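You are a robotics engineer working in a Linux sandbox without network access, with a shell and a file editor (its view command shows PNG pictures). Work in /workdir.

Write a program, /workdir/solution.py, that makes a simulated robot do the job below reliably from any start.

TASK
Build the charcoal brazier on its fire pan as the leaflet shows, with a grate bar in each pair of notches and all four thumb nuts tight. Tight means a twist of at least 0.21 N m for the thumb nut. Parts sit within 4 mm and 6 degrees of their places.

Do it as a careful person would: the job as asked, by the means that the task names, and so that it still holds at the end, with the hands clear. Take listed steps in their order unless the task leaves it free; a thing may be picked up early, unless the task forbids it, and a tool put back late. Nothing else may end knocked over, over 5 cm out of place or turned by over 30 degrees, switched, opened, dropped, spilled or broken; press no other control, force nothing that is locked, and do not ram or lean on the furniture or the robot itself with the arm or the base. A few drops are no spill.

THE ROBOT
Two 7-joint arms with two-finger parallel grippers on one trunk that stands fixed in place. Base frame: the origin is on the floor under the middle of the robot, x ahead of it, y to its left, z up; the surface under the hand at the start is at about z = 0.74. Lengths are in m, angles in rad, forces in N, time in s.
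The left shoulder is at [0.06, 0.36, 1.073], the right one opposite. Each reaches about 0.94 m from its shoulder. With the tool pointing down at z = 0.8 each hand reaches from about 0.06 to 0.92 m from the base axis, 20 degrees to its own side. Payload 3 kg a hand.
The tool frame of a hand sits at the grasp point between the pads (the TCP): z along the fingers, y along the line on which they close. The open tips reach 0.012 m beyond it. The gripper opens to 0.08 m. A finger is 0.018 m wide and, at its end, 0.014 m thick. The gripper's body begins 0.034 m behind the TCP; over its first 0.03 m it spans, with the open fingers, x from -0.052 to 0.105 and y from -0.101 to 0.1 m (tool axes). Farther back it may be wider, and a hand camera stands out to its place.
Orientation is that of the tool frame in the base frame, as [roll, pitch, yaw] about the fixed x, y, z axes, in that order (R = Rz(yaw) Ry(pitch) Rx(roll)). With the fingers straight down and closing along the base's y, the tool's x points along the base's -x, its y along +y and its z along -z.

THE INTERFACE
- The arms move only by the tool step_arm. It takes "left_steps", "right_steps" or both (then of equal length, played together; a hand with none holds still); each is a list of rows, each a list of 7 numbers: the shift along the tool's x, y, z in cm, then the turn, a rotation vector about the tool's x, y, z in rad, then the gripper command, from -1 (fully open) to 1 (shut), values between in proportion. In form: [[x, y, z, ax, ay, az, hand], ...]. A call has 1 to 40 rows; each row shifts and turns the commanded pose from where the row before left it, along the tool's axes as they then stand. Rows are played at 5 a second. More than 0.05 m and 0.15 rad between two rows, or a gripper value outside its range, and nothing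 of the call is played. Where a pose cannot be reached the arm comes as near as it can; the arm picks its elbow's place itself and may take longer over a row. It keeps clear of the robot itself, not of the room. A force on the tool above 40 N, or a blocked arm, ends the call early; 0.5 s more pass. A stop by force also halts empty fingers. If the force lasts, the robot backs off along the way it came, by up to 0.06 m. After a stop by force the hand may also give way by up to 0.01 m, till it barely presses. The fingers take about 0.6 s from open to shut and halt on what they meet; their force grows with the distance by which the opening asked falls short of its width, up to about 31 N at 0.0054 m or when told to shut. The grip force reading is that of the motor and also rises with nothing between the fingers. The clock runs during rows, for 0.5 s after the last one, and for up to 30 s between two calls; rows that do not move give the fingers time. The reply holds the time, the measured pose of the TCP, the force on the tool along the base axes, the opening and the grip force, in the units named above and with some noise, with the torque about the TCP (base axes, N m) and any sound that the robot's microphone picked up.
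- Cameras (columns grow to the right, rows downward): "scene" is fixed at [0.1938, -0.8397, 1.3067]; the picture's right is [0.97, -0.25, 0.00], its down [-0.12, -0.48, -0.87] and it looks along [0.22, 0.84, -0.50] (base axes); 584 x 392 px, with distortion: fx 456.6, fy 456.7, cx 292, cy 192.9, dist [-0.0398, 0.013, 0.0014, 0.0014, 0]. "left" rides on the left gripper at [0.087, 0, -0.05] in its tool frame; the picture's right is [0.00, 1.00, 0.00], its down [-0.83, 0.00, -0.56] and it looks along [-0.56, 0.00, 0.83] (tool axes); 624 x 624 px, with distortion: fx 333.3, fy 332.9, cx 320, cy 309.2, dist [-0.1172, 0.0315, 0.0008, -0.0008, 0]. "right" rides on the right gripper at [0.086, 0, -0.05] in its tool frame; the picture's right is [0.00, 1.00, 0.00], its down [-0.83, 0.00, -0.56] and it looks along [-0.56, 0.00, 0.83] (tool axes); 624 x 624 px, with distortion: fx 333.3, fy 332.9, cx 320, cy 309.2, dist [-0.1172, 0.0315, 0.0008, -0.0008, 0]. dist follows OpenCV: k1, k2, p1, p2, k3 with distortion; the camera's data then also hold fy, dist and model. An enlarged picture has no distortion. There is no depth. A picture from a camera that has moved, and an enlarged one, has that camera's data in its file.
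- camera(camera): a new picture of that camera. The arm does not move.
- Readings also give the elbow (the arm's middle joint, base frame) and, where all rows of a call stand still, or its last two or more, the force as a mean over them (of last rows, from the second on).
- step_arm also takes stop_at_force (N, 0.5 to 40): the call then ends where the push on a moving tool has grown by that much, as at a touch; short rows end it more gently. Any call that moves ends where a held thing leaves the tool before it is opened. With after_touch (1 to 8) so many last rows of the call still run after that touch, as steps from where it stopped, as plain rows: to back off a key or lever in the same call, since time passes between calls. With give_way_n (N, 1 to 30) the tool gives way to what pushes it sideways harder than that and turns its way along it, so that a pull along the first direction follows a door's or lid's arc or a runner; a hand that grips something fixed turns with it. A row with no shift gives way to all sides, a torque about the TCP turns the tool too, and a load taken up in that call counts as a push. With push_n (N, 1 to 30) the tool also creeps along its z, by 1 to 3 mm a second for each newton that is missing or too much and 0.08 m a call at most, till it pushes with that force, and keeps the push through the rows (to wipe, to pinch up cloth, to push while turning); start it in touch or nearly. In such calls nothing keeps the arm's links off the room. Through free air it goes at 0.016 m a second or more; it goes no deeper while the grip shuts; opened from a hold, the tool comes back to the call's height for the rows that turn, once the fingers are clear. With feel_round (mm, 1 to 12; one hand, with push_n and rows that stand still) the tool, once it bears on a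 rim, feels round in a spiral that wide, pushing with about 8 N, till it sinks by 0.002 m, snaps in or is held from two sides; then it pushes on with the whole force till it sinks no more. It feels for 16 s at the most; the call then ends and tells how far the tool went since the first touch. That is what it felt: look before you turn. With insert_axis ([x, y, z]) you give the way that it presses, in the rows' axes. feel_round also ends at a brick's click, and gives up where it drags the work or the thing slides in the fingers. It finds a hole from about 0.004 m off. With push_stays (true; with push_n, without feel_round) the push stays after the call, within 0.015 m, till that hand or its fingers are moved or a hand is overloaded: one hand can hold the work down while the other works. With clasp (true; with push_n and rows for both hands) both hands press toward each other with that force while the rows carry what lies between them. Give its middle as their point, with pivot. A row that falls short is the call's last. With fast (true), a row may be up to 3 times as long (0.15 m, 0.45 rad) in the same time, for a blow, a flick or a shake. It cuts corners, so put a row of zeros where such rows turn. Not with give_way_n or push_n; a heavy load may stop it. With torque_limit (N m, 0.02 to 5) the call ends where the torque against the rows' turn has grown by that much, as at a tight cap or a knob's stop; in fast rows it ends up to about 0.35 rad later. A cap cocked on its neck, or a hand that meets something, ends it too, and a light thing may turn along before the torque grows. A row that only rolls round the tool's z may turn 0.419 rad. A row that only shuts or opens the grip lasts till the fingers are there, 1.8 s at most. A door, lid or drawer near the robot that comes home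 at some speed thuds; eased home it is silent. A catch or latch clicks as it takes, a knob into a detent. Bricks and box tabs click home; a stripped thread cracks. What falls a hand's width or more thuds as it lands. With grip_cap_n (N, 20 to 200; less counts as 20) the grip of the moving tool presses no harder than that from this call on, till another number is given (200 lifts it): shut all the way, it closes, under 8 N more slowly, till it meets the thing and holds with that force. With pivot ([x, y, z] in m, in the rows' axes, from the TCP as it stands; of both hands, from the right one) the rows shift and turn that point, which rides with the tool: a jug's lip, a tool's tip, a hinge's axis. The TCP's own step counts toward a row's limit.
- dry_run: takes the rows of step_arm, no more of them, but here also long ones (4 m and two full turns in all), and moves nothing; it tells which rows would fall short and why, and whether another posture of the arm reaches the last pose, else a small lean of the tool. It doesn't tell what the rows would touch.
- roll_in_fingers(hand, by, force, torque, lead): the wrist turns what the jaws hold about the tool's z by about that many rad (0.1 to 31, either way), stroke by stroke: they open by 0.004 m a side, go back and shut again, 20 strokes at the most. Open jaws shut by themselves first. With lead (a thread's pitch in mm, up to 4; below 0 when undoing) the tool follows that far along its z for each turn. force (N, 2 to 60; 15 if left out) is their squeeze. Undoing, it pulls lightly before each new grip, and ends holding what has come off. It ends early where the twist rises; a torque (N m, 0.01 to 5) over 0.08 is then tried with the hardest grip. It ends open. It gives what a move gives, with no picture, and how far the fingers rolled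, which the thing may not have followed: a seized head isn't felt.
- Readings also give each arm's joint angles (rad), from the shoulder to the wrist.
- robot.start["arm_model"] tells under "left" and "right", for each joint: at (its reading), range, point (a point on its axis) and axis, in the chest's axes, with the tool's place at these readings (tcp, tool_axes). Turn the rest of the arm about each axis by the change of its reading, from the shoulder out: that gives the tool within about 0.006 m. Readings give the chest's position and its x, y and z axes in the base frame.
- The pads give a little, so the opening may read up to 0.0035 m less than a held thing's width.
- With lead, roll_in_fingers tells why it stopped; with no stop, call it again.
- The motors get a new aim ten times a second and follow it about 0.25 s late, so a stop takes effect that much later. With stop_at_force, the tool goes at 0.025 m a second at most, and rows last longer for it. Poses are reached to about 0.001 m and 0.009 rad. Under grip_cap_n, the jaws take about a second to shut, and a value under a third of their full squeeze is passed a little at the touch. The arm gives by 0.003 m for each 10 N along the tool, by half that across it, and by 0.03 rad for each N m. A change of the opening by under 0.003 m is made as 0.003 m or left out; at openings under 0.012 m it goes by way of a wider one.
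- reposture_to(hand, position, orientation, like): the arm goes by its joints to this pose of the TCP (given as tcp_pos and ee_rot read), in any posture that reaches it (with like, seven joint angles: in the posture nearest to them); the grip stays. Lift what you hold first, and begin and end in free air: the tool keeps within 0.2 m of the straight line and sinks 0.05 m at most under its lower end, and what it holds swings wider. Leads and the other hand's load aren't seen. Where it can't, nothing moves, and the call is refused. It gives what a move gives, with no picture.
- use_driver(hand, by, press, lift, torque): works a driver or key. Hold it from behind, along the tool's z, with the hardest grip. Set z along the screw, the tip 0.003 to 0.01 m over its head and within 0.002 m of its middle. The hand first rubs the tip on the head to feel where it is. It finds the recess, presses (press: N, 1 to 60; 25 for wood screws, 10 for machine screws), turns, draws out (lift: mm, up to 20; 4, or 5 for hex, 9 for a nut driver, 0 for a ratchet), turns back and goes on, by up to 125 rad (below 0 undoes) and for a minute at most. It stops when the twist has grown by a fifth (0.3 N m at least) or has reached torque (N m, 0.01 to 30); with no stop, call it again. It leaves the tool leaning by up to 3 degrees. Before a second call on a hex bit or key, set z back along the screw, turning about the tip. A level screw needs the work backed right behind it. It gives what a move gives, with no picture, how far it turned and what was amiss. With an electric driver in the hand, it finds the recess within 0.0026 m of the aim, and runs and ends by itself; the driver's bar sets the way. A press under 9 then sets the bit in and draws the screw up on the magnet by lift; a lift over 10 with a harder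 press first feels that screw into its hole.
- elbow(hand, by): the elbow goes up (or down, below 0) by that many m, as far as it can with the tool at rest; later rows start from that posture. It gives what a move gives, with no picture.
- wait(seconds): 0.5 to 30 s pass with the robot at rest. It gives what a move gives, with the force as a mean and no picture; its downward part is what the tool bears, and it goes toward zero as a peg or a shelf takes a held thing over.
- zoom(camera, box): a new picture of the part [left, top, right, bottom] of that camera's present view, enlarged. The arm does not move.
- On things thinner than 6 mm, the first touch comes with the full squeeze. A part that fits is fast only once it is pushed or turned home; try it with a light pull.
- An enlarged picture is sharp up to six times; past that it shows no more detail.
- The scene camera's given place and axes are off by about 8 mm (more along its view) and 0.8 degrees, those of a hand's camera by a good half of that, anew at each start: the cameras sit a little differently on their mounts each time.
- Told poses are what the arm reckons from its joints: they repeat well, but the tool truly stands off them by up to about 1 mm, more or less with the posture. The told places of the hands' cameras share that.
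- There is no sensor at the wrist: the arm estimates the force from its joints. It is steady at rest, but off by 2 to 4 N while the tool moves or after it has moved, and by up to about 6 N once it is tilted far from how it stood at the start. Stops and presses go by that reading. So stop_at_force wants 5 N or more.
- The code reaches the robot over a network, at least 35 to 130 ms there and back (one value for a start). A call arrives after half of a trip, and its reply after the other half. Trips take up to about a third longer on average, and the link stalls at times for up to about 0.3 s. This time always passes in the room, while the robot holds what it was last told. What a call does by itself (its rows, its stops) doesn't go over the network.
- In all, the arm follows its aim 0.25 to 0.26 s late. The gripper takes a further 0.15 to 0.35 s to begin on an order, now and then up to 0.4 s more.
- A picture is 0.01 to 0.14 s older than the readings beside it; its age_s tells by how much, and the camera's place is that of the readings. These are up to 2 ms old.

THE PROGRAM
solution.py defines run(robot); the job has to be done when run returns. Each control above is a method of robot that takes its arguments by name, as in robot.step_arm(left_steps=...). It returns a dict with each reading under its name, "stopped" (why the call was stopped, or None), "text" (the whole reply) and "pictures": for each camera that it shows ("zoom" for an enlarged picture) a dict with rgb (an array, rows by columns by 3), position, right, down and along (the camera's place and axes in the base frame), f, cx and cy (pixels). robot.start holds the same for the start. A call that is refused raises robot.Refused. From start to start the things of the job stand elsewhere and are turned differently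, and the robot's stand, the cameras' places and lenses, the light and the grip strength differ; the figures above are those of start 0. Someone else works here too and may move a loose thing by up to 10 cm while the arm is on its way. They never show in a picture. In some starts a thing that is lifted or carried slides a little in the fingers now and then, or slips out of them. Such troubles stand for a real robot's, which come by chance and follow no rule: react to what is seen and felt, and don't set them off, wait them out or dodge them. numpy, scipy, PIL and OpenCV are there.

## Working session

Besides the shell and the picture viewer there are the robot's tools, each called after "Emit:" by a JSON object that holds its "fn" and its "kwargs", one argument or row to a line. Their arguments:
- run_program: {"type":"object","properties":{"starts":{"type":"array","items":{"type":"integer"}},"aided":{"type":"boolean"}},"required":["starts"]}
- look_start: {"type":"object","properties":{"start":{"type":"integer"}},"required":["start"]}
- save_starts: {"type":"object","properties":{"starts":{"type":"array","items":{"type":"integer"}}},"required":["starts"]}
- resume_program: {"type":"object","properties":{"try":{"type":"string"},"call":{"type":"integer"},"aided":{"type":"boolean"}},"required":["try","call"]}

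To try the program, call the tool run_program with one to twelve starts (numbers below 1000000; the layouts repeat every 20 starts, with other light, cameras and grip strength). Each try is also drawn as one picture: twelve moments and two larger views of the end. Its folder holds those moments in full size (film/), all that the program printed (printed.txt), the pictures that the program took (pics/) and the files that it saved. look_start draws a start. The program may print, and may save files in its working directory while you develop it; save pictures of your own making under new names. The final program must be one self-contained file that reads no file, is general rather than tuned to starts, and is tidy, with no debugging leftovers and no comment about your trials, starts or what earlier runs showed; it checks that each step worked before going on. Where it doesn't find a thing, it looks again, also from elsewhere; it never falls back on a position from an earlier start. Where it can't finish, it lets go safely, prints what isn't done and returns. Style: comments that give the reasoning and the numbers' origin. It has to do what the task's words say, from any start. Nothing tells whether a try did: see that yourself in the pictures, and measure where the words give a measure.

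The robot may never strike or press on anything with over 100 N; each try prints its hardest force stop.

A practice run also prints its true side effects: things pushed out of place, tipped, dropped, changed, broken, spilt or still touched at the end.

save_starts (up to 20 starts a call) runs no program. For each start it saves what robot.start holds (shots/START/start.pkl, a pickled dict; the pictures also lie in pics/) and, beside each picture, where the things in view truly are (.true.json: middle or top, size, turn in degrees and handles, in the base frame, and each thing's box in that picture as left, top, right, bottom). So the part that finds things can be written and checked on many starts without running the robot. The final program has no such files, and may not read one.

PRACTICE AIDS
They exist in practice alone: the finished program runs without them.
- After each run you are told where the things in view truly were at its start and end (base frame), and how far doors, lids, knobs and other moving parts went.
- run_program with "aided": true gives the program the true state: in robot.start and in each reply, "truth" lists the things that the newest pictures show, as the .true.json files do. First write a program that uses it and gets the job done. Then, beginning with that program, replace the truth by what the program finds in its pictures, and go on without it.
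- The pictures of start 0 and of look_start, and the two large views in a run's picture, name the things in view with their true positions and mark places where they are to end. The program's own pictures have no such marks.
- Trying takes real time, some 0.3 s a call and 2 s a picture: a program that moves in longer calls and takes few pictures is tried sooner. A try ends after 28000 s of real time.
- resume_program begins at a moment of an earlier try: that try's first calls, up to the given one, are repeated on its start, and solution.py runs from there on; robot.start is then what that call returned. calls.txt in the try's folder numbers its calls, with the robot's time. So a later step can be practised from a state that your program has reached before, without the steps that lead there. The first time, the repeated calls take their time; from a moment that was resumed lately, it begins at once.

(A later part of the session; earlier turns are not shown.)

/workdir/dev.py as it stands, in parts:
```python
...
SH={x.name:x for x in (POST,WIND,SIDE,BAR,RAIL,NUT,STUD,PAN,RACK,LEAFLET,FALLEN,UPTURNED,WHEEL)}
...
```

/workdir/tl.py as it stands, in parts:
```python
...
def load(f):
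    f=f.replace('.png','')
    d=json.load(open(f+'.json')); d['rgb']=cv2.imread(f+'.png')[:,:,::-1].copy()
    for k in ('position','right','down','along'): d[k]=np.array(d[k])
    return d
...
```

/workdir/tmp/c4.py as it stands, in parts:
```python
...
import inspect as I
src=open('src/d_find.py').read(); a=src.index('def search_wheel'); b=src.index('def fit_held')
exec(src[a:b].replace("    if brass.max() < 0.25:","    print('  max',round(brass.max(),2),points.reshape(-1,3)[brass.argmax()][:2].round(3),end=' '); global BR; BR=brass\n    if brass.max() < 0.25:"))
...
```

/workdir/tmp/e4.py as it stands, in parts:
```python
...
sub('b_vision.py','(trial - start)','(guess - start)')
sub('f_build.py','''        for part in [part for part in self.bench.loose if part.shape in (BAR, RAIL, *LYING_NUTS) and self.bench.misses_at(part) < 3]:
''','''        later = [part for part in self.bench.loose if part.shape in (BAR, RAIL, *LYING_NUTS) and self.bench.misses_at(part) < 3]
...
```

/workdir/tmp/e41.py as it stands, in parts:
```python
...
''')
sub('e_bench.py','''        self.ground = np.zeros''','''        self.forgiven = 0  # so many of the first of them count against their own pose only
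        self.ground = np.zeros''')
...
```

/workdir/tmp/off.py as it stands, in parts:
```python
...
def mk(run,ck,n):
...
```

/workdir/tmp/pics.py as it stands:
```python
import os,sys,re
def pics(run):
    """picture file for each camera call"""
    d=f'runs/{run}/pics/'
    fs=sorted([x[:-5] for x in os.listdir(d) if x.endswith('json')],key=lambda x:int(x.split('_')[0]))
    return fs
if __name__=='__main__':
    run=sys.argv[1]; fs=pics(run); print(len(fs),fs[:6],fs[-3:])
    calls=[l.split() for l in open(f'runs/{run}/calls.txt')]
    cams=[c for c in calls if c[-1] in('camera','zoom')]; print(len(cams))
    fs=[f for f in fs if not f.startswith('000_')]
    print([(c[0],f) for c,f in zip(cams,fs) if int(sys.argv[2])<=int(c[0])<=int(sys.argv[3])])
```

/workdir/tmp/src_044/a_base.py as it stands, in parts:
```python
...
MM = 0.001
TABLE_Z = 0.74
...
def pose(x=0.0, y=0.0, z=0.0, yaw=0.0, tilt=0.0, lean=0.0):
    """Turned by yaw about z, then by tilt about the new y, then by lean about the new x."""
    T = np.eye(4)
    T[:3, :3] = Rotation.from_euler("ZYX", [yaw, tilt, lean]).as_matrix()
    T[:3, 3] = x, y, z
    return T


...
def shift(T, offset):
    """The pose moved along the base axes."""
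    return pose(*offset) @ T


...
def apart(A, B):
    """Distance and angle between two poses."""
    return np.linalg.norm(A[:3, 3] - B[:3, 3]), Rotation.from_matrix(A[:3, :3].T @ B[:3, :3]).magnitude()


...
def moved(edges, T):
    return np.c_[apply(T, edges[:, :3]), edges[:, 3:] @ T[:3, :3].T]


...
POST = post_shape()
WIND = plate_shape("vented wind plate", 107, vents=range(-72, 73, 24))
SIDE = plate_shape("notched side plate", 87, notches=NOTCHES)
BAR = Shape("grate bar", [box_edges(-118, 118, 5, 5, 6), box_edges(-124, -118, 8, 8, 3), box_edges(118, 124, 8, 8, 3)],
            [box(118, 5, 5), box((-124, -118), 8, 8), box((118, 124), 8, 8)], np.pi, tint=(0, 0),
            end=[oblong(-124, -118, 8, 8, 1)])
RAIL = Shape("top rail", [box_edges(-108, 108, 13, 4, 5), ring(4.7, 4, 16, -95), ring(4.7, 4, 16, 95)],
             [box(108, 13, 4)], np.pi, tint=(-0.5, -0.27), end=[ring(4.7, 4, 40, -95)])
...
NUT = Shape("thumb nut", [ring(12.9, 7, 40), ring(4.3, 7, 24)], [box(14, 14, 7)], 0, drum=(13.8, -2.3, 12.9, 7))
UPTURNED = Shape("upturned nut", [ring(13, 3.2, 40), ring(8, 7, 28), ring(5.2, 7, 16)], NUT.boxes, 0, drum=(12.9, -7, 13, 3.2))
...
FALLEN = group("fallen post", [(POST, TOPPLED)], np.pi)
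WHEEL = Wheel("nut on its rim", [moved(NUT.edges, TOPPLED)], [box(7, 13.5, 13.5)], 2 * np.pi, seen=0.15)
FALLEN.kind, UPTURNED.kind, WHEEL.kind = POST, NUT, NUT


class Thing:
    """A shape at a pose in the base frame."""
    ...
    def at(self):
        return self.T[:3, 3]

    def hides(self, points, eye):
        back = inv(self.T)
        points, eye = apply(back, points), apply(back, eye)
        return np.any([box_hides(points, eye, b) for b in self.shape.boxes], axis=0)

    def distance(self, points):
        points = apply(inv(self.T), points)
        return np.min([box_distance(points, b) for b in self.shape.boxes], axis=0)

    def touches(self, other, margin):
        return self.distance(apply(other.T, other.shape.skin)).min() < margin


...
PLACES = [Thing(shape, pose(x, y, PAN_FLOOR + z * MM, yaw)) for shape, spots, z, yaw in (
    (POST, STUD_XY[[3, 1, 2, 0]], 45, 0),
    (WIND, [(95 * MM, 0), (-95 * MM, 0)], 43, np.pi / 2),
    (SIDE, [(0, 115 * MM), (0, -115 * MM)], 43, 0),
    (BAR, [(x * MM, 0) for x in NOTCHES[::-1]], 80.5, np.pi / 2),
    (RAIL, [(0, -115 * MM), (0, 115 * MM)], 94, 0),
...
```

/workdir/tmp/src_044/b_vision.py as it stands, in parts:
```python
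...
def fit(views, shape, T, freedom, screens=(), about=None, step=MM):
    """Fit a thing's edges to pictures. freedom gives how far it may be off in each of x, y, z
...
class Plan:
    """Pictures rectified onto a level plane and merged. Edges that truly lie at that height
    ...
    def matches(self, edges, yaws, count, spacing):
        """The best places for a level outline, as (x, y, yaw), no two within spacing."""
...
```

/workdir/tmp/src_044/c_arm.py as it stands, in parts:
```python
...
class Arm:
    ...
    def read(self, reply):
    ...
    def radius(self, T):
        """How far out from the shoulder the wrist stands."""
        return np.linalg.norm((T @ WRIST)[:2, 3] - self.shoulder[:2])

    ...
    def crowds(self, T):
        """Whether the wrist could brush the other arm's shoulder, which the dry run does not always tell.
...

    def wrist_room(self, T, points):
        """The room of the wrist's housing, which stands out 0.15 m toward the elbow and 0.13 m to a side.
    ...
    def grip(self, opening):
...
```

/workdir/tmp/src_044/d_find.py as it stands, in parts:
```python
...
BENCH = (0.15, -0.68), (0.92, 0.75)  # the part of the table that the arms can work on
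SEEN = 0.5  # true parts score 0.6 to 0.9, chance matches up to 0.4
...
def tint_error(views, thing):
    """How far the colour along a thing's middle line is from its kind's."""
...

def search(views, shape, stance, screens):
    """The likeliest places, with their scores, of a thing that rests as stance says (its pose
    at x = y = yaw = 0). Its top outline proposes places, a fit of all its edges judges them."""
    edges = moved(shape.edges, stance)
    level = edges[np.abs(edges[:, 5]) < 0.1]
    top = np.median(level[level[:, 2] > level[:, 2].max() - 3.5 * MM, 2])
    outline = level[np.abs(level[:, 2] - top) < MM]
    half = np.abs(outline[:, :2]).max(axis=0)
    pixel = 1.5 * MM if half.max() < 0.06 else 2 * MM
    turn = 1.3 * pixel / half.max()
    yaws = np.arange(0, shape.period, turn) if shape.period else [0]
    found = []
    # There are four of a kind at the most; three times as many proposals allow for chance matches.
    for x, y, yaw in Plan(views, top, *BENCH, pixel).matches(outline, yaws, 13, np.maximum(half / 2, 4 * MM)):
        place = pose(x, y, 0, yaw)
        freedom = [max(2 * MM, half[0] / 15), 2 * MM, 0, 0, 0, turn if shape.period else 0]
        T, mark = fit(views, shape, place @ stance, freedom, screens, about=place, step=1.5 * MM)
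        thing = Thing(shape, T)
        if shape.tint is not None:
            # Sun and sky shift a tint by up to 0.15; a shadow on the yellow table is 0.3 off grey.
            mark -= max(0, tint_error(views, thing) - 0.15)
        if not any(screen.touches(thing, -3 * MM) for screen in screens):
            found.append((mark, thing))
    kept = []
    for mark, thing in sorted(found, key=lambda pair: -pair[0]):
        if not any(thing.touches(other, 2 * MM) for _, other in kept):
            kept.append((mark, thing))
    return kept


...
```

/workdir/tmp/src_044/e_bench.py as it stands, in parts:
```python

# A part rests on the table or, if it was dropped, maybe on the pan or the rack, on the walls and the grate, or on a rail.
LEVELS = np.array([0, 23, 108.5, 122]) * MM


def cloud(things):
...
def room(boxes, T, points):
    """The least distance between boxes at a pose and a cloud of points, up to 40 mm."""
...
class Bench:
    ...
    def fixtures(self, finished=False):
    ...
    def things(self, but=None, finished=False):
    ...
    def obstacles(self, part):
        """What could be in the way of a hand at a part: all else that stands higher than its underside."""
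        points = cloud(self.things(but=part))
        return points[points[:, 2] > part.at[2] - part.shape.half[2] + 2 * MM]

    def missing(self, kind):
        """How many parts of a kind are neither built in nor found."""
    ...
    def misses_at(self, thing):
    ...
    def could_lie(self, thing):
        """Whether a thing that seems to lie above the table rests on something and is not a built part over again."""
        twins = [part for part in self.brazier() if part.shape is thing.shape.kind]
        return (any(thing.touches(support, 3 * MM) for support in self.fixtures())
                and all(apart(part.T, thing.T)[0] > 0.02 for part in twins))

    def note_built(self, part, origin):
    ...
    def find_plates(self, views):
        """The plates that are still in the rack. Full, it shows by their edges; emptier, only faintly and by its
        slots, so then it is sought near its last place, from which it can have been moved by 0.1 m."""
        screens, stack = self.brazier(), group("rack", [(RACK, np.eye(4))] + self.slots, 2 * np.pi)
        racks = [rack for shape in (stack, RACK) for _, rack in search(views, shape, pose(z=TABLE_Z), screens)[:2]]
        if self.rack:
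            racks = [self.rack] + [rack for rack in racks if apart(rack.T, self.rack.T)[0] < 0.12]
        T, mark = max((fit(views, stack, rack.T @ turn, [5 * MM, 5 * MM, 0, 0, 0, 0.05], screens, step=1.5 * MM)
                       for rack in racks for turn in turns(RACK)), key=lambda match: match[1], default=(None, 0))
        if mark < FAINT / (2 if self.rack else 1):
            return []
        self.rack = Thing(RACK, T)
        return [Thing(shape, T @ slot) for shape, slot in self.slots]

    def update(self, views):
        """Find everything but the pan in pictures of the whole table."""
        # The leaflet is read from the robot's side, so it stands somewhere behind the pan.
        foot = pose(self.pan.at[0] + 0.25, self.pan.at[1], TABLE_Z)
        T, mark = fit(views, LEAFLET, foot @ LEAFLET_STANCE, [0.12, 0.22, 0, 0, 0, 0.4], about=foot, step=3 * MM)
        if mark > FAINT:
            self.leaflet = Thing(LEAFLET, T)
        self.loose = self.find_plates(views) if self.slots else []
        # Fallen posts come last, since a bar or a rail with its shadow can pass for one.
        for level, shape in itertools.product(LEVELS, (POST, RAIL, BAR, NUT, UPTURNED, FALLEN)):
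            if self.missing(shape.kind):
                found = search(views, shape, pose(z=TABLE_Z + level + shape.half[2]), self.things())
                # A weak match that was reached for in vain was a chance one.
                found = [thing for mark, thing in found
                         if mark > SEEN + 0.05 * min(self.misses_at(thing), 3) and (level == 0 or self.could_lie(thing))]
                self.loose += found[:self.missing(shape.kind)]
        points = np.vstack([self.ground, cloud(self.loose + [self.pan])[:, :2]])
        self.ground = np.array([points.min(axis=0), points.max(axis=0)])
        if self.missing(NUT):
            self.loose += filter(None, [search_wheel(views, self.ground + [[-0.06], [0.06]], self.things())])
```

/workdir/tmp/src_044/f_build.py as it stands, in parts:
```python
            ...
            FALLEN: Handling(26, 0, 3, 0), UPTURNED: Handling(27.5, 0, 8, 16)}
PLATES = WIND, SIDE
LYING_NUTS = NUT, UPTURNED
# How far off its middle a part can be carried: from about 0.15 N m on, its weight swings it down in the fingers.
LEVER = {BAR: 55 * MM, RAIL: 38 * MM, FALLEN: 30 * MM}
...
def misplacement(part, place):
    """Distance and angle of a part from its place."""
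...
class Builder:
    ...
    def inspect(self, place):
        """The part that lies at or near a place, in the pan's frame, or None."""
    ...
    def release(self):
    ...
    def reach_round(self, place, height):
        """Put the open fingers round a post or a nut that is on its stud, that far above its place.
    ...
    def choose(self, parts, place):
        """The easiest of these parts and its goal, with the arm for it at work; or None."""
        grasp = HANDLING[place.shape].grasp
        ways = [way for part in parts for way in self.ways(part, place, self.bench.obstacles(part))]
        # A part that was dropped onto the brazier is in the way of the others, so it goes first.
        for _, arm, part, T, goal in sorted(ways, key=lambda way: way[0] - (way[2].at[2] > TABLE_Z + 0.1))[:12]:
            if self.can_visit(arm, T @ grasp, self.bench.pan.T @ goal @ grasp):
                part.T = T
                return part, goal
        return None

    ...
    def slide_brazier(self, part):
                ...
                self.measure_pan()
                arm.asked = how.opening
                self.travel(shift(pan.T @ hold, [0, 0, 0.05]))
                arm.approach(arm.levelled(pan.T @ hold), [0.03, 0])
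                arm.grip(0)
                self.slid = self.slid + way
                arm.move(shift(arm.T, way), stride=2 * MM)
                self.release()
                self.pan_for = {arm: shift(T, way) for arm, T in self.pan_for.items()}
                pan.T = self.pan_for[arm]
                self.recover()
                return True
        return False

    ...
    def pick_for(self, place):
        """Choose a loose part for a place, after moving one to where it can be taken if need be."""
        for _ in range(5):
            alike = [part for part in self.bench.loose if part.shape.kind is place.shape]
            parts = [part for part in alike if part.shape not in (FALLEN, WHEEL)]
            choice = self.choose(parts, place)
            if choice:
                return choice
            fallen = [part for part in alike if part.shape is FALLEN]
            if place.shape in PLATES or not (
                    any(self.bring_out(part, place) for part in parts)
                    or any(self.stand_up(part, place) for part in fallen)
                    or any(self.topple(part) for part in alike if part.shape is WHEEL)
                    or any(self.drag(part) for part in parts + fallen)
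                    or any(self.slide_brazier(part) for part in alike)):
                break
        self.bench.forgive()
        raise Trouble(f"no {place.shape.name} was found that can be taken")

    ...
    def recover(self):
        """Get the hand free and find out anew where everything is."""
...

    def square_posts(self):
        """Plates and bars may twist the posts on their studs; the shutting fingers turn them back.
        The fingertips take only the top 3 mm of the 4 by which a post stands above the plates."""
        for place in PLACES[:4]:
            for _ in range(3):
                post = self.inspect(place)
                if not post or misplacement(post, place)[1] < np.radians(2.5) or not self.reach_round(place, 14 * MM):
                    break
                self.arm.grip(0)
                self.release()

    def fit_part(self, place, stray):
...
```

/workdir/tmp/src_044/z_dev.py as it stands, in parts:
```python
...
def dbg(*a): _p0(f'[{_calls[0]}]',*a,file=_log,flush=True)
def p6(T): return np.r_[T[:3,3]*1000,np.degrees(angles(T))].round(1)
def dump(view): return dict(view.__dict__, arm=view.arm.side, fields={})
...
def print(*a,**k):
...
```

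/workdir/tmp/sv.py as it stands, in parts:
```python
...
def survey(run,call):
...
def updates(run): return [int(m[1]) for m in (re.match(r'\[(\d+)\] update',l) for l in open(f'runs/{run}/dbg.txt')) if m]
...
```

View /workdir/tmp/a.png

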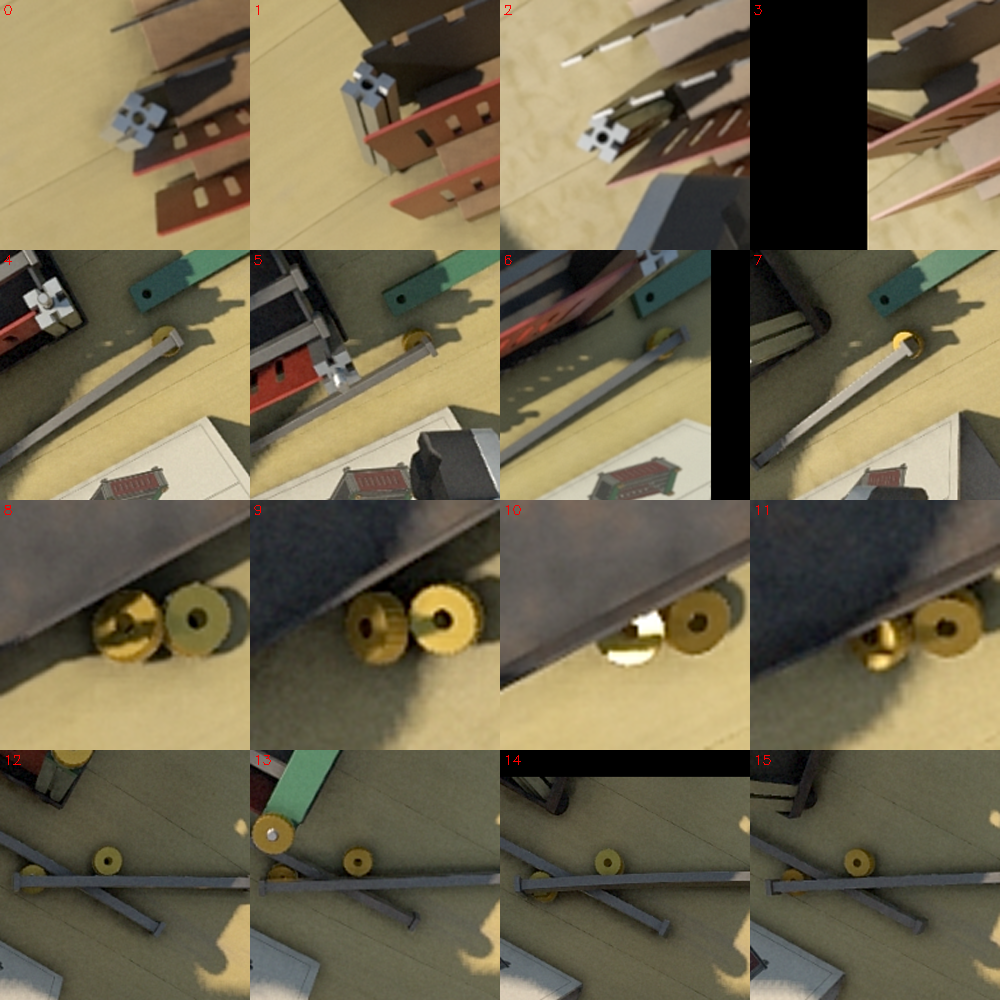

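```bash
cd /workdir && cat > tmp/s2.py <<'EOF'
import glob,re
out={}
for f in sorted(glob.glob('runs/0[34]*_start*/dbg.txt')):
    L=open(f).read().split('\n'); tk=None
    for i,l in enumerate(L):
        m=re.match(r'\[(\d+)\] take (left|right) ([a-z ]+) \[\s*(\S+)\s+(\S+)',l)
        if m: tk=(int(m[1]),float(m[4]),float(m[5]))
        if 'held thing left the tool' in l and 'step_arm' in l:
            c=int(re.match(r'\[(\d+)',l)[1]); p=[float(x)*1000 for x in re.search(r'p \[([^\]]*)\]',l)[1].split()]
            n=next((re.search(r'the ([a-z ]+) slipped',x) for x in L[i:i+4] if 'slipped out' in x),None)
            if not n: continue
            d=((p[0]-tk[1])**2+(p[1]-tk[2])**2)**.5 if tk and c-tk[0]<22 and 'take TROUBLE' not in L[i+1] else 0
            out.setdefault(n[1].split()[-1],[]).append(f"{round(p[2]-740)}/{round(d)}"+(f"({f[5:17]})" if 'plate' in n[1] else ''))
for k,v in out.items(): print(k,len(v),' '.join(v))
EOF
./py tmp/s2.py
```

```text
post 23 109/0 322/378 110/0 191/0 110/0 264/394 111/0 206/1 244/94 262/308 133/0 239/55 110/0 110/0 109/0 110/0 110/0 236/14 110/0 246/163 110/0 234/4 245/137
rail 7 201/54 170/14 113/272 146/13 194/497 158/0 179/127
nut 31 42/0 180/24 264/207 152/1 40/0 162/0 169/53 174/9 193/9 173/66 152/0 237/1 40/0 172/68 190/353 183/199 40/0 74/115 191/391 173/46 113/1 52/239 173/86 173/81 129/1 177/82 166/90 193/1 176/1 165/54 42/0
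bar 16 165/256 127/1 166/100 40/0 277/290 184/34 129/34 183/34 185/77 40/0 39/0 186/68 186/144 113/35 44/0 40/0
plate 9 220/2(032_start112) 259/88(032_start112) 221/19(040_start215) 114/0(042_start202) 114/0(042_start202) 130/299(042_start209) 114/0(042_start215) 114/0(044_start400) 114/0(044_start410)
```

```bash
cd /workdir && cat tmp/ed.py && cat > tmp/e1.py <<'EOF'
import sys; sys.path.insert(0,'/workdir/tmp')
def sub(f,a,b):
    s=open(f).read(); assert s.count(a)==1,(s.count(a),a); open(f,'w').write(s.replace(a,b))
sub('src/d_find.py','''def search(views, shape, stance, screens):
    """The likeliest places, with their scores, of a thing that rests as stance says (its pose
    at x = y = yaw = 0). Its top outline proposes places, a fit of all its edges judges them."""
    edges = moved(shape.edges, stance)
''','''def search(views, shape, height, screens, slant=0.0):
    """The likeliest places, with their scores, of a thing whose frame is at that height. Its top outline proposes
    places, a fit of all its edges judges them. Its middle may be off that height by slant, and so may its ends."""
    stance = pose(z=height)
    edges = moved(shape.edges, stance)
''')
sub('src/d_find.py','''        T, mark = fit(views, shape, place @ stance, freedom, screens, about=place, step=1.5 * MM)
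        thing = Thing(shape, T)
''','''        T = place @ stance
        if slant:
            T, _ = fit(views, shape, T, [half[0] / 3, slant / 2, slant, 0, slant / half[0], 3 * turn], screens, step=2 * MM)
            freedom[2], freedom[4] = 2 * MM, turn
        T, mark = fit(views, shape, T, freedom, screens, step=1.5 * MM)
        thing = Thing(shape, T)
''')
EOF
./py tmp/e1.py && cat > tmp/s3.py <<'EOF'
from sv import *
for run,call,at in (('044_start411',913,(.519,.284,.755)),('044_start411',975,(.519,.284,.755)),('044_start411',1030,(.519,.284,.755)),('044_start407',1205,(.624,.186,.755)),('044_start407',1315,(.624,.186,.755)),('044_start411',3100,(.555,.308,.758))):
    u=updates(run); call=min(u,key=lambda c:abs(c-call)); V,e=survey(run,call); t0=time.time()
    scr=e.fixtures()
    for sh in (RAIL,BAR,NUT):
        f=[(m,t) for m,t in search(V,sh,TABLE_Z+sh.half[2],scr) if m>0.5 and np.linalg.norm(t.at-at)>0.02]; scr=scr+[t for m,t in f]
    t0=time.time()
    F=search(V,BAR,TABLE_Z+0.008+0.010,scr,0.014)
    print(run,call,at,f'{time.time()-t0:.0f}s')
    for m,t in F[:3]: print('   ',round(m,2),p6(t.T))
EOF
./py tmp/s3.py
```

```text
import re
def sub(f,a,b,n=1):
    s=open('src/'+f).read(); assert s.count(a)>=1,(f,a); assert n==0 or s.count(a)==n,(f,a,s.count(a)); open('src/'+f,'w').write(s.replace(a,b))
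Still running in the background as job /tmp/bash_jobs.1000/213eeda0d06b (pid 9835).
```

```bash
cd /workdir; cat /tmp/bash_jobs.1000/213eeda0d06b/stdout | tail -20; top -b -n1 | head -12; cat py
```

```text
044_start411 975 (0.519, 0.284, 0.755) 120s
    0.65 [517.6 283.4 753.9 119.8   2.3  -0. ]
    0.61 [651.8 161.8 737.5  88.9  -1.4  -0. ]
    0.5 [ 195.3 -161.4  793.    99.9   20.8    1.9]
044_start411 1030 (0.519, 0.284, 0.755) 116s
    0.66 [516.8 283.6 753.8 119.4   2.2  -0. ]
    0.62 [646.9 -18.4 736.7  89.1  -1.2  -0. ]
    0.47 [881.3 426.3 742.1  94.6  -7.5  -0.2]
044_start407 1205 (0.624, 0.186, 0.755) 123s
    0.69 [622.6 186.4 754.1  95.8  -3.4  -0.2]
    0.48 [440.5 116.6 777.3  89.9   0.9   0. ]
    0.13 [ 289.7 -230.7  736.1   66.1   -3.4    0. ]
044_start407 1315 (0.624, 0.186, 0.755) 136s
    0.7 [623.8 185.5 753.8  95.9  -3.4   0.1]
    0.63 [404.1 121.8 777.4  89.8   0.5   0. ]
    0.51 [452.2 113.2 777.   90.1  -0.9   0. ]
044_start411 3095 (0.555, 0.308, 0.758) 151s
    0.61 [650.2  59.1 734.7  88.2   0.6   0. ]
    0.6 [554.4 307.4 756.7 128.7  -0.3   0. ]
    0.46 [ 189.6 -349.8  783.2   79.2  -23.3    2.2]
top - 01:49:29 up  4:40,  0 users,  load average: 0.07, 0.04, 0.18
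Tasks: 78 total, 1 running, 77 sleep, 0 d-sleep, 0 stopped, 0 zombie
%Cpu(s):  0.0 us,  2.3 sy,  0.0 ni, 90.9 id,  2.3 wa,  0.0 hi,  0.0 si,  4.5 st 
MiB Mem :   3984.7 total,   3718.8 free,    298.4 used,    183.2 buff/cache     
MiB Swap:      0.0 total,      0.0 free,      0.0 used.   3686.3 avail Mem 

  PID USER      PR  NI    VIRT    RES    SHR S  %CPU  %MEM     TIME+ COMMAND
 8604 root      20   0   21812  16140   5556 S   4.9   0.4   2:36.50 python3.13
    1 root      10 -10   65416  13100   9960 S   0.0   0.3   4:29.37 process_a+
    2 root      20   0       0      0      0 S   0.0   0.0   0:00.01 kthreadd
    3 root      20   0       0      0      0 S   0.0   0.0   0:00.00 pool_work+
    4 root       0 -20       0      0      0 I   0.0   0.0   0:00.00 kworker/R+
#!/bin/bash
PYTHONPATH=/workdir:$PYTHONPATH python3 "$@"
```

```bash
cd /workdir && cat > tmp/e2.py <<'EOF'
import sys; sys.path.insert(0,'/workdir/tmp')
from ed import sub
sub('d_find.py','''        T = place @ stance
        if slant:
            T, _ = fit(views, shape, T, [half[0] / 3, slant / 2, slant, 0, slant / half[0], 3 * turn], screens, step=2 * MM)
            freedom[2], freedom[4] = 2 * MM, turn
        T, mark = fit(views, shape, T, freedom, screens, step=1.5 * MM)
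''','''        for freedom in freedoms:
            T, mark = fit(views, shape, T, freedom, screens, step=(2 if slant else 1.5) * MM)
''')
sub('d_find.py','''        place = pose(x, y, 0, yaw)
        freedom = [max(2 * MM, half[0] / 15), 2 * MM, 0, 0, 0, turn if shape.period else 0]
''','''        T = pose(x, y, height, yaw)
''')
sub('d_find.py','''    stance = pose(z=height)
    edges = moved(shape.edges, stance)
''','''    edges = moved(shape.edges, pose(z=height))
''')
sub('d_find.py','''    found = []
    # There are four''','''    freedoms = [[max(2 * MM, half[0] / 15), 2 * MM, 0, 0, 0, turn if shape.period else 0]]
    if slant:
        # Five freedoms at once would take minutes, so the place along the thing is sought by itself.
        across = np.array([0, slant / 2, slant, 0, slant / half[0], 2 * turn])
        freedoms = [across, [half[0] / 2, 0, 0, 0, 0, 0], across / 4]
    found = []
    # There are four''')
EOF
./py tmp/e2.py && cat > tmp/s3.py <<'EOF'
from sv import *
import sys
C=(('044_start411',913,(.519,.284,.755)),('044_start411',1030,(.519,.284,.755)),('044_start407',1315,(.624,.186,.755)),('044_start411',3100,(.555,.308,.758)))
for run,call,at in C[int(sys.argv[1])::2]:
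    u=updates(run); call=min(u,key=lambda c:abs(c-call)); V,e=survey(run,call); t0=time.time()
    scr=e.fixtures()
    for sh in (RAIL,BAR,NUT):
        f=[(m,t) for m,t in search(V,sh,TABLE_Z+sh.half[2],scr) if m>0.5 and np.linalg.norm(t.at-at)>0.02]; scr=scr+[t for m,t in f]
    for sh in (BAR,RAIL,FALLEN):
        t0=time.time()
        F=search(V,sh,TABLE_Z+sh.half[2]+0.012,scr,0.012)
        print(run,call,at,sh.name,f'{time.time()-t0:.0f}s',flush=True)
        for m,t in F[:3]:
            if m>0.35: print('   ',round(m,2),p6(t.T),'low',round((cloud([t])[:,2].min()-TABLE_Z)*1e3),[s.shape.name for s in scr if s.touches(t,3*MM)],flush=True)
EOF
(OMP_NUM_THREADS=1 timeout 400 ./py tmp/s3.py 0 > tmp/o0.txt 2>&1 & OMP_NUM_THREADS=1 timeout 400 ./py tmp/s3.py 1 > tmp/o1.txt 2>&1; wait); cat tmp/o0.txt tmp/o1.txt
```

```text
044_start411 913 (0.519, 0.284, 0.755) grate bar 26s
    0.44 [ 184.  -411.7  771.5   87.4   -5.9    0.1] low 11 []
    0.38 [872.  542.3 762.   87.2   6.3  -0.1] low 0 []
044_start411 913 (0.519, 0.284, 0.755) top rail 22s
    0.81 [425.5 357.8 743.7  87.6   0.2   0. ] low -1 ['top rail']
    0.71 [500.5 358.  744.  103.7  -0.3  -0. ] low -1 ['top rail']
044_start411 913 (0.519, 0.284, 0.755) fallen post 23s
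    0.44 [173.  449.6 756.6  88.5  -1.2   0. ] low 3 []
    0.41 [874.4 470.7 768.7  90.2   1.1   0. ] low 15 []
    0.41 [658.4 718.8 763.8 -11.4 -10.3   1.5] low 3 []
044_start407 1315 (0.624, 0.186, 0.755) grate bar 30s
    0.69 [623.8 185.6 753.7  95.9  -3.4  -0. ] low -2 []
    0.63 [404.2 121.2 776.9  89.8   0.7   0. ] low 27 ['fire pan', 'notched side plate', 'notched side plate']
    0.6 [452.3 122.1 776.5  89.8   1.1   0. ] low 26 ['fire pan', 'notched side plate', 'notched side plate']
044_start407 1315 (0.624, 0.186, 0.755) top rail 23s
    0.84 [560.3 397.6 743.4  91.3  -0.   -0. ] low -1 ['top rail']
    0.82 [487.9 459.1 743.9  96.2  -0.2   0. ] low 0 ['top rail']
044_start407 1315 (0.624, 0.186, 0.755) fallen post 26s
044_start411 1030 (0.519, 0.284, 0.755) grate bar 24s
    0.47 [ 180.  -320.4  760.4   85.8   -9.4    0.3] low -8 []
    0.45 [ 188.3 -344.8  778.9   86.1   -8.5    0.3] low 13 []
    0.4 [873.2 506.1 753.4  89.8   0.4   0. ] low 5 []
044_start411 1030 (0.519, 0.284, 0.755) top rail 24s
    0.85 [425.6 358.1 743.7  87.5  -0.1   0. ] low 0 ['top rail']
    0.58 [500.9 356.3 743.4 103.7   0.3   0. ] low -1 ['top rail']
044_start411 1030 (0.519, 0.284, 0.755) fallen post 22s
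    0.53 [856.8 632.7 759.1  97.9 -13.2  -0.8] low -4 []
    0.46 [186.4 458.3 784.6  90.1   5.5   0. ] low 27 []
044_start411 3095 (0.555, 0.308, 0.758) grate bar 27s
    0.6 [554.4 307.4 756.8 128.7  -0.3   0. ] low 8 ['grate bar']
    0.43 [ 178.9 -407.1  759.1   88.8   -3.6    0.1] low 3 []
    0.41 [ 186.9 -128.4  776.7   88.9   -2.6    0. ] low 23 []
044_start411 3095 (0.555, 0.308, 0.758) top rail 23s
044_start411 3095 (0.555, 0.308, 0.758) fallen post 22s
    0.45 [173.  449.5 756.7  88.7  -1.3   0. ] low 3 []
    0.41 [657.3 716.4 768.4 -11.  -10.4   1.5] low 7 []
    0.4 [866.1 471.  779.9  89.9   0.2   0. ] low 27 []
```

```bash
cd /workdir && cat > tmp/s4.py <<'EOF'
from sv import *
import sys
run,call,at=(('044_start411',913,(.519,.284,.755)),('044_start411',1030,(.519,.284,.755)))[int(sys.argv[1])]
V,e=survey(run,call); scr=e.fixtures()
P=lambda x,y,z,a:pose(x/1e3,y/1e3,z/1e3,np.radians(a))
scr+=[Thing(RAIL,P(425.5,357.8,744,87.6)),Thing(RAIL,P(500.5,358,744,103.7)),Thing(BAR,P(558,218,748,90)),Thing(NUT,P(606,251,747,0)),Thing(NUT,P(584,205,747,0))]
f0=dev.fit
def f(views,shape,T,fr,*a,**k):
    R,m=f0(views,shape,T,fr,*a,**k)
    if np.linalg.norm(T[:2,3]-at[:2])<0.12: print(p6(T)[:5],'->',p6(R)[:5],round(m,2),round(tint_error(views,Thing(shape,R)),2),[round(s.distance(cloud([Thing(shape,R)])).min()*1e3,1) for s in scr[-5:]])
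    return R,m
dev.fit=f
dev.search(V,BAR,TABLE_Z+0.02,scr,0.012)
EOF
(OMP_NUM_THREADS=1 timeout 400 ./py tmp/s4.py 0 > tmp/o0.txt 2>&1 & OMP_NUM_THREADS=1 timeout 400 ./py tmp/s4.py 1 > tmp/o1.txt 2>&1; wait); cat tmp/o0.txt; echo; cat tmp/o1.txt
```

```text
(no output)
```

```bash
cd /workdir && cat > tmp/s4.py <<'EOF'
from sv import *
import sys
run,call,at=(('044_start411',913,(.519,.284,.755)),('044_start411',1030,(.519,.284,.755)))[int(sys.argv[1])]
V,e=survey(run,call)
for h in (0.008,0.014,0.018,0.02,0.026):
    edges=moved(BAR.edges,pose(z=TABLE_Z+h)); level=edges[np.abs(edges[:,5])<0.1]; top=np.median(level[level[:,2]>level[:,2].max()-3.5*MM,2]); outline=level[np.abs(level[:,2]-top)<MM]; half=np.abs(outline[:,:2]).max(0)
    M=Plan(V,top,*BENCH,2*MM).matches(outline,np.arange(0,np.pi,1.3*2*MM/half.max()),30,np.maximum(half/2,4*MM))
    print(h,[(i,round(x*1e3),round(y*1e3),round(np.degrees(a))) for i,(x,y,a) in enumerate(M) if abs(np.degrees(a)-120)<8])
print([(round(x*1e3),round(y*1e3),round(np.degrees(a))) for x,y,a in M[:16]])
EOF
(OMP_NUM_THREADS=1 timeout 400 ./py tmp/s4.py 0 > tmp/o0.txt 2>&1 & OMP_NUM_THREADS=1 timeout 400 ./py tmp/s4.py 1 > tmp/o1.txt 2>&1; wait); cat tmp/o0.txt; echo; cat tmp/o1.txt
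```

```text
0.008 [(5, 518, 284, 121), (29, 610, 570, 115)]
0.014 [(0, 518, 284, 120)]
0.018 [(3, 520, 280, 120)]
0.02 [(14, 520, 280, 120)]
0.026 []
[(184, -362, 90), (184, -284, 90), (864, 476, 91), (184, -222, 90), (184, 316, 91), (864, 542, 90), (384, 732, 0), (288, 68, 90), (184, -160, 90), (184, 228, 91), (184, 376, 91), (184, -98, 90), (216, 554, 80), (444, 730, 179), (184, 160, 91), (184, 22, 90)]

0.008 [(2, 516, 286, 120), (26, 610, 570, 115), (28, 518, 292, 115)]
0.014 [(1, 518, 282, 120), (26, 518, 292, 115), (28, 488, 336, 119)]
0.018 [(2, 516, 284, 120), (26, 518, 290, 116)]
0.02 [(14, 516, 284, 120)]
0.026 []
[(384, 734, 0), (696, 736, 0), (444, 734, 0), (184, -356, 90), (184, 378, 90), (636, 736, 0), (184, 306, 90), (184, -290, 90), (518, 734, 1), (216, 556, 80), (864, 536, 90), (864, 474, 91), (184, -224, 90), (184, -134, 90), (184, 36, 91), (184, 234, 90)]
```

```bash
cd /workdir && cat > tmp/e3.py <<'EOF'
import sys; sys.path.insert(0,'/workdir/tmp')
from ed import sub
sub('d_find.py','''def search(views, shape, height, screens, slant=0.0):
    """The likeliest places, with their scores, of a thing whose frame is at that height. Its top outline proposes
    places, a fit of all its edges judges them. Its middle may be off that height by slant, and so may its ends."""
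''','''def search(views, shape, height, screens, area=BENCH, aslant=False):
    """The likeliest places, with their scores, of a thing whose frame is at that height.
    Its top outline proposes places, a fit of all its edges judges them."""
''')
sub('d_find.py','''    if slant:
        # Five freedoms at once would take minutes, so the place along the thing is sought by itself.
        across = np.array([0, slant / 2, slant, 0, slant / half[0], 2 * turn])
''','''    if aslant:
        # One end may lie as high as the pan's rim. Five freedoms at once would take minutes, so they are sought in turn.
        across = np.array([0, 5 * MM, 7 * MM, 0, 16 * MM / half[0], 2 * turn])
''')
sub('d_find.py','Plan(views, top, *BENCH, pixel)','Plan(views, top, *area, pixel)')
sub('d_find.py','step=(2 if slant else 1.5) * MM)','step=(2 if aslant else 1.5) * MM)')
sub('e_bench.py','''# A part rests on the table or, if it was dropped, maybe on the pan or the rack, on the walls and the grate, or on a rail.
LEVELS = np.array([0, 23, 108.5, 122]) * MM
''','''# How much higher than on the table a dropped part may lie: propped up by a flat part or by the pan's rim,
# or else level on the pan or the rack, on the walls and the grate, or on a rail.
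PROPPED = 7 * MM, 15 * MM
LEVELS = 0, *PROPPED, 23 * MM, 108.5 * MM, 122 * MM
''')
sub('e_bench.py','''        return points[points[:, 2] > part.at[2] - part.shape.half[2] + 2 * MM]''','''        return points[points[:, 2] > cloud([part])[:, 2].min() + 2 * MM]''')
sub('e_bench.py','''        return (any(thing.touches(support, 3 * MM) for support in self.fixtures())
                and all(apart(part.T, thing.T)[0] > 0.02 for part in twins))
''','''        # Close above the table it may itself hide what props it up. What is seen on the leaflet is only print.
        propped = thing.shape.half[0] > 0.04 and -4 * MM < cloud([thing])[:, 2].min() - TABLE_Z < PROPPED[-1]
        borne = propped or any(thing.touches(support, 3 * MM) for support in self.things(but=self.leaflet))
        return thing.raised and borne and all(apart(part.T, thing.T)[0] > 0.02 for part in twins)
''')
sub('e_bench.py','search(views, shape, pose(z=TABLE_Z), screens)[:2]','search(views, shape, TABLE_Z, screens)[:2]')
sub('e_bench.py','''    def update(self, views):
''','''    def find_parts(self, views, shape, level):
        """The missing parts of a shape that lie at that level."""
        found = search(views, shape, TABLE_Z + level + shape.half[2], self.things(), self.ground if level else BENCH,
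                       aslant=level in PROPPED and shape in LONG_PARTS)
        # A weak match that was reached for in vain was a chance one.
        found = [thing for mark, thing in found
                 if mark > SEEN + 0.05 * min(self.misses_at(thing), 3) and (level == 0 or self.could_lie(thing))]
        return found[:self.missing(shape.kind)]

    def update(self, views):
''')
sub('e_bench.py','''        # Fallen posts come last, since a bar or a rail with its shadow can pass for one.
        for level, shape in itertools.product(LEVELS, (POST, RAIL, BAR, NUT, UPTURNED, FALLEN)):
            if self.missing(shape.kind):
                found = search(views, shape, pose(z=TABLE_Z + level + shape.half[2]), self.things())
                # A weak match that was reached for in vain was a chance one.
                found = [thing for mark, thing in found
                         if mark > SEEN + 0.05 * min(self.misses_at(thing), 3) and (level == 0 or self.could_lie(thing))]
                self.loose += found[:self.missing(shape.kind)]
        points = np.vstack([self.ground, cloud(self.loose + [self.pan])[:, :2]])
        self.ground = np.array([points.min(axis=0), points.max(axis=0)])
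''','''        for level in LEVELS:
            # Fallen posts come last, since a bar or a rail with its shadow can pass for one.
            for shape in POST, RAIL, BAR, NUT, UPTURNED, FALLEN:
                if self.missing(shape.kind):
                    self.loose += self.find_parts(views, shape, level)
            points = np.vstack([self.ground, cloud(self.loose + [self.pan])[:, :2]])
            self.ground = np.array([points.min(axis=0), points.max(axis=0)])
''')
sub('e_bench.py','propped = thing.shape.half[0] > 0.04 and','propped = thing.shape in LONG_PARTS and')
sub('a_base.py','''FALLEN.kind, UPTURNED.kind, WHEEL.kind = POST, NUT, NUT
''','''FALLEN.kind, UPTURNED.kind, WHEEL.kind = POST, NUT, NUT
PLATES, LONG_PARTS, LYING_NUTS = (WIND, SIDE), (BAR, RAIL, FALLEN), (NUT, UPTURNED)
''')
sub('f_build.py','''PLATES = WIND, SIDE
LYING_NUTS = NUT, UPTURNED
''','')
sub('a_base.py','''        return self.T[:3, 3]

''','''        return self.T[:3, 3]

    @property
    def raised(self):
        """Whether it lies clearly higher than it would on the table."""
        return self.at[2] > TABLE_Z + self.shape.half[2] + 3 * MM

''')
sub('f_build.py','''        # A part that was dropped onto the brazier is in the way of the others, so it goes first.
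        for _, arm, part, T, goal in sorted(ways, key=lambda way: way[0] - (way[2].at[2] > TABLE_Z + 0.1))[:12]:''','''        # A part that was dropped onto other things is in their way, so it goes first.
        for _, arm, part, T, goal in sorted(ways, key=lambda way: way[0] - way[2].raised)[:12]:''')
sub('f_build.py','''            alike = [part for part in self.bench.loose if part.shape.kind is place.shape]
''','''            alike = [part for part in self.bench.loose if part.shape.kind is place.shape]
            alike.sort(key=lambda part: not part.raised)
''')
EOF
./py tmp/e3.py && cat > tmp/s5.py <<'EOF'
from sv import *
import sys
C=eval(sys.argv[2])
for run,call in C[int(sys.argv[1])::2]:
    run='044_start%d'%run
    u=updates(run); call=min(u,key=lambda c:abs(c-call)); V,e=survey(run,call); t0=time.time()
    cks=sorted(int(f[2:-4]) for f in os.listdir(f'runs/{run}') if f.startswith('ck'))
    e.ground=pickle.load(open(f'runs/{run}/ck{cks[0]}.pkl','rb'))['ground']
    e.update(V)
    print(run,call,f'{time.time()-t0:.0f}s',[(t.shape.name[:7],*p6(t.T)[:(5 if t.raised else 2)].round().astype(int).tolist()) for t in e.loose if t.shape not in PLATES],flush=True)
    pickle.dump([(t.shape.name,t.T) for t in e.loose+[e.pan]],open(f'tmp/loose_{run[-3:]}_{call}.pkl','wb'))
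EOF
C="((411,913),(411,1030),(407,1315),(411,3100),(406,603),(407,1970))"
(OMP_NUM_THREADS=1 timeout 560 ./py tmp/s5.py 0 $C > tmp/o0.txt 2>&1 & OMP_NUM_THREADS=1 timeout 560 ./py tmp/s5.py 1 $C > tmp/o1.txt 2>&1; wait); cat tmp/o0.txt tmp/o1.txt; cat tmp/c8.py
```

```text
044_start411 913 49s [('top rai', 426, 358), ('top rai', 500, 358), ('grate b', 558, 217), ('thumb n', 262, -235), ('thumb n', 334, -146), ('thumb n', 606, 251), ('thumb n', 583, 205), ('grate b', 518, 284, 754, 120, 2)]
044_start407 1315 82s [('top rai', 560, 398), ('top rai', 488, 459), ('grate b', 624, 186), ('thumb n', 322, -320), ('thumb n', 412, -274), ('thumb n', 636, 446), ('nut on ', 613, 298)]
044_start406 603 170s [('top rai', 432, 246), ('top rai', 536, 360), ('grate b', 369, 297), ('grate b', 284, 308), ('grate b', 324, 291), ('grate b', 225, 130), ('thumb n', 634, 227), ('thumb n', 531, 162), ('thumb n', 309, -363), ('thumb n', 331, -538)]
044_start411 1030 52s [('top rai', 425, 358), ('top rai', 500, 359), ('grate b', 558, 217), ('thumb n', 262, -234), ('thumb n', 334, -145), ('thumb n', 606, 251), ('thumb n', 583, 205), ('grate b', 517, 284, 754, 119, 2)]
044_start411 3095 93s [('grate b', 558, 217), ('thumb n', 578, 201), ('grate b', 554, 308, 757, 129, 0), ('nut on ', 552, 355)]
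044_start407 2011 72s [('grate b', 624, 186), ('nut on ', 603, 301)]
import sys; sys.path.insert(0,"/workdir")
from off import *
b=mk('042_start200',1564,0); e=b.bench
e.ground=pickle.load(open('runs/042_start200/ck1564.pkl','rb'))['ground']; print(e.ground)
def cv(arm,*sp):
    ob=cloud(e.things()); ok=all(0.255<arm.radius(T)<0.82 and not arm.crowds(T) and arm.wrist_room(T,ob)>5*MM for T in sp)
    if ok: b.arm=arm
    return ok
b.can_visit=cv
print(p6(e.pan.T),p6(e.leaflet.T@inv(LEAFLET_STANCE)),p6(e.rack.T),len(e.built))
class Done(Exception): pass
def st(*a): raise Done('d')
def tk(*a): raise Done('s')
b.stroke=st; b.take=tk
def mp(*a): raise Done('B')
b.measure_pan=mp
def test(p):
    e.loose=[Thing(NUT,e.pan.T@pose(*p,7*MM))]; e.misses=[]
    try: b.pick_for(PLACES[-1]); return 'x'
    except Done as d: return str(d)
    except Trouble: return '.'
for d in eval(sys.argv[1]):
    d=d*MM; t=time.time()
    print(d,[''.join(test(p) for p in P) for P in ([(x,0.134+d) for x in (-0.09,0,0.06)],[(x,-0.134-d) for x in (-0.09,0,0.06)],[(0.114+d,y) for y in (-0.11,0,0.07)],[(-0.114-d,y) for y in (-0.11,0,0.07)])],round(time.time()-t),flush=True)
```

```bash
cd /workdir && cat > tmp/e4.py <<'EOF'
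import sys; sys.path.insert(0,'/workdir/tmp')
from ed import sub
sub('f_build.py','''                self.pan_for = {arm: shift(T, way) for arm, T in self.pan_for.items()}
                pan.T = self.pan_for[arm]
                self.recover()
''','''                pan.T, self.pan_for = shift(pan.T, way), {}
                self.recover()
                # A wall that is pushed sideways twists the posts at its ends.
                for place in PLACES[:4]:
                    self.square(place)
''')
sub('f_build.py','''    def square_posts(self):
        """Plates and bars may twist the posts on their studs; the shutting fingers turn them back.
        The fingertips take only the top 3 mm of the 4 by which a post stands above the plates."""
        for place in PLACES[:4]:
            for _ in range(3):
                post = self.inspect(place)
                if not post or misplacement(post, place)[1] < np.radians(2.5) or not self.reach_round(place, 14 * MM):
                    break
                self.arm.grip(0)
                self.release()
''','''    def square(self, place):
        """Turn a post straight on its stud by shutting the fingers on it; returns whether there was room.
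        The fingertips take only the top 3 mm of the 4 by which it stands above the plates."""
        reached = self.reach_round(place, 14 * MM)
        if reached:
            self.arm.grip(0)
            self.release()
        return reached

    def square_posts(self):
        """Look at the posts, which plates and bars may have twisted as they went in, and set them right."""
        for place in PLACES[:4]:
            for _ in range(3):
                post = self.inspect(place)
                if not post or misplacement(post, place)[1] < np.radians(2.5) or not self.square(place):
                    break
''')
EOF
./py tmp/e4.py; cat off.py | head -30; cat > tmp/s6.py <<'EOF'
import sys; sys.path.insert(0,"/workdir")
from off import *
import os
def go(run,call,loose,place):
    ck=max(c for c in (int(f[2:-4]) for f in os.listdir(f'runs/{run}') if f.startswith('ck')) if c<=call)
    b=mk(run,ck,0); e=b.bench
    e.ground=pickle.load(open(f'runs/{run}/ck{ck}.pkl','rb'))['ground']
    L=[Thing(SH[n],T) for n,T in pickle.load(open(loose,'rb'))]; e.pan=L[-1]; e.loose=L[:-1]
    def cv(arm,*sp):
        ob=cloud(e.things()); ok=all(0.255<arm.radius(T)<0.82 and not arm.crowds(T) and arm.wrist_room(T,ob)>5*MM for T in sp)
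        if ok: b.arm=arm
        return ok
    b.can_visit=cv
    class Done(Exception): pass
    def mkf(n):
        def f(*a): raise Done(n,*[p6(x.T) if isinstance(x,Thing) else p6(x) for x in a if isinstance(x,Thing) or np.shape(x)==(4,4)])
        return f
    b.stroke=mkf('stroke'); b.take=mkf('shunt'); b.measure_pan=mkf('slide')
    try: p,g=b.pick_for(PLACES[place]); print('take',p6(p.T),b.arm.side)
    except (Done,Trouble) as d: print(d)
    if len(e.built)>=12:
        for pl in PLACES[:4]:
            try: print(b.square(pl))
            except Done: print('square ok',b.arm.side)
go('044_start411',913,'tmp/loose_411_913.pkl',10)
go('044_start411',3095,'tmp/loose_411_3095.pkl',10)
EOF
timeout 300 ./py tmp/s6.py
```

```text
from dev import *
import time
class R:
    Refused=Exception
    def __init__(s,n): s.start=pickle.load(open(f'shots/{n}/start.pkl','rb'))
def mk(run,ck,n):
    b=Builder(R(n)); b.bench,_=loadck(run,ck); e=b.bench
    P=np.vstack([apply(t.T,t.shape.skin)[:,:2] for t in e.loose+[e.pan]]); e.ground=np.array([P.min(0),P.max(0)])
    def cv(arm,*sp): b.arm=arm; return all(arm.radius(T)>0.2 and arm.radius(T)<0.83 and not arm.crowds(T) for T in sp)
    b.can_visit=cv
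    b.take=lambda p,g:(print('   take',b.arm.side,p.shape.name,p6(p.T),p6(g)),e.loose.remove(p),setattr(b,'sh',p.shape))
    b.set_down=lambda T:(print('   set',p6(T)),e.loose.append(Thing(b.sh,T)))
    b.stroke=lambda p,o,path:print('   stroke',b.arm.side,p6(p.T),p6(path[0]),p6(path[-1]))
    return b
if __name__=='__main__':
  for n,ck in ((0,132),(1,136),(3,136),(4,121),(6,136),(11,132),(13,136),(14,136)):
    b=mk(f'026_start{n}',ck,n); t=time.time(); print(n,b.bench.ground.ravel(),b.bench.pan.at); b.make_room(); print('  t',round(time.time()-t,1))
('stroke', array([557.8, 217. , 748. ,  90.2,   0. ,   0. ]))
('shunt', array([554.4, 307.5, 756.7, 128.7,  -0.3,  -0. ]), array([-55. ,   0. ,  11. ,   0. ,  31.5,   0. ]))
square ok left
square ok right
square ok right
square ok right
```

```bash
cd /workdir && cat > tmp/s7.py <<'EOF'
from sv import *
import sys
run='044_start406'
for call in ((362,603),(448,515))[int(sys.argv[1])]:
    V,e=survey(run,call); e.ground=pickle.load(open(f'runs/{run}/ck'+str(min(int(f[2:-4]) for f in os.listdir(f'runs/{run}') if f.startswith('ck')))+'.pkl','rb'))['ground']
    scr=e.fixtures()+[t for t in e.loose if t.shape is not POST]
    t0=time.time()
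    f0=dev.fit; P=[]
    def f(views,shape,T,fr,*a,**k):
        R,m=f0(views,shape,T,fr,*a,**k); P.append((R,m)); return R,m
    dev.fit=f; dev.search(V,POST,TABLE_Z+0.045,scr,e.ground); dev.fit=f0
    out=[]
    for i,(T,m0) in enumerate(P):
        R,m=fit(V,POST,T,[0,0,0,.45,.45,0],scr,T@pose(z=.045),step=2*MM)
        R,m=fit(V,POST,R,[MM,MM,2*MM,.05,.05,.1],scr,R@pose(z=.045),step=1.5*MM) if m>0.3 else (R,m)
        out.append((round(m,2),i,round(m0,2),p6(R)))
    print(call,f'{time.time()-t0:.0f}s'); [print('  ',*o) for o in sorted(out,key=lambda o:-o[0])[:4]]
EOF
(OMP_NUM_THREADS=1 timeout 300 ./py tmp/s7.py 0 > tmp/o0.txt 2>&1 & OMP_NUM_THREADS=1 timeout 300 ./py tmp/s7.py 1 > tmp/o1.txt 2>&1; wait); cat tmp/o0.txt tmp/o1.txt
```

```text
362 20s
   0.74 0 0.7 [ 239.  -387.2  783.    50.6    0.     0.1]
   0.63 1 0.36 [ 439.7 -410.8  785.2   30.3   -0.2  -20.3]
   0.43 4 0.38 [ 237.7 -388.7  784.8   48.7   -6.4    0.4]
   0.4 2 0.31 [ 240.6 -393.1  788.9   70.6   -3.2    0.2]
603 13s
   0.61 0 0.36 [ 439.3 -410.5  785.2   30.     0.2  -20.3]
   0.58 4 0.52 [ 494.9 -153.6  786.4   -0.6    0.3    0.2]
   0.29 2 0.24 [ 493.6 -153.2  785.9   -8.5   -2.3   11. ]
   0.24 5 0.15 [ 495.5 -155.1  786.3   93.1  -12.4    5.9]
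448 16s
   0.79 1 0.79 [ 431.  -553.2  784.3   -0.3    0.    -0.1]
   0.66 0 0.32 [ 439.8 -410.9  785.7   29.9   -0.1  -20.6]
   0.52 6 0.52 [304.9  76.8 784.3   0.1  -0.6  -0. ]
   0.36 4 0.28 [ 435.2 -548.4  784.7   87.1    7.6    6.3]
515 13s
   0.68 2 0.54 [304.3  75.4 790.    2.4   0.2   0.2]
   0.68 11 0.51 [304.8  75.6 789.8  -0.3   0.1   0. ]
   0.64 0 0.63 [ 445.7 -458.6  784.    22.9   -0.2    0.4]
   0.64 1 0.27 [ 440.  -410.9  786.3   30.1    0.1  -20.6]
```

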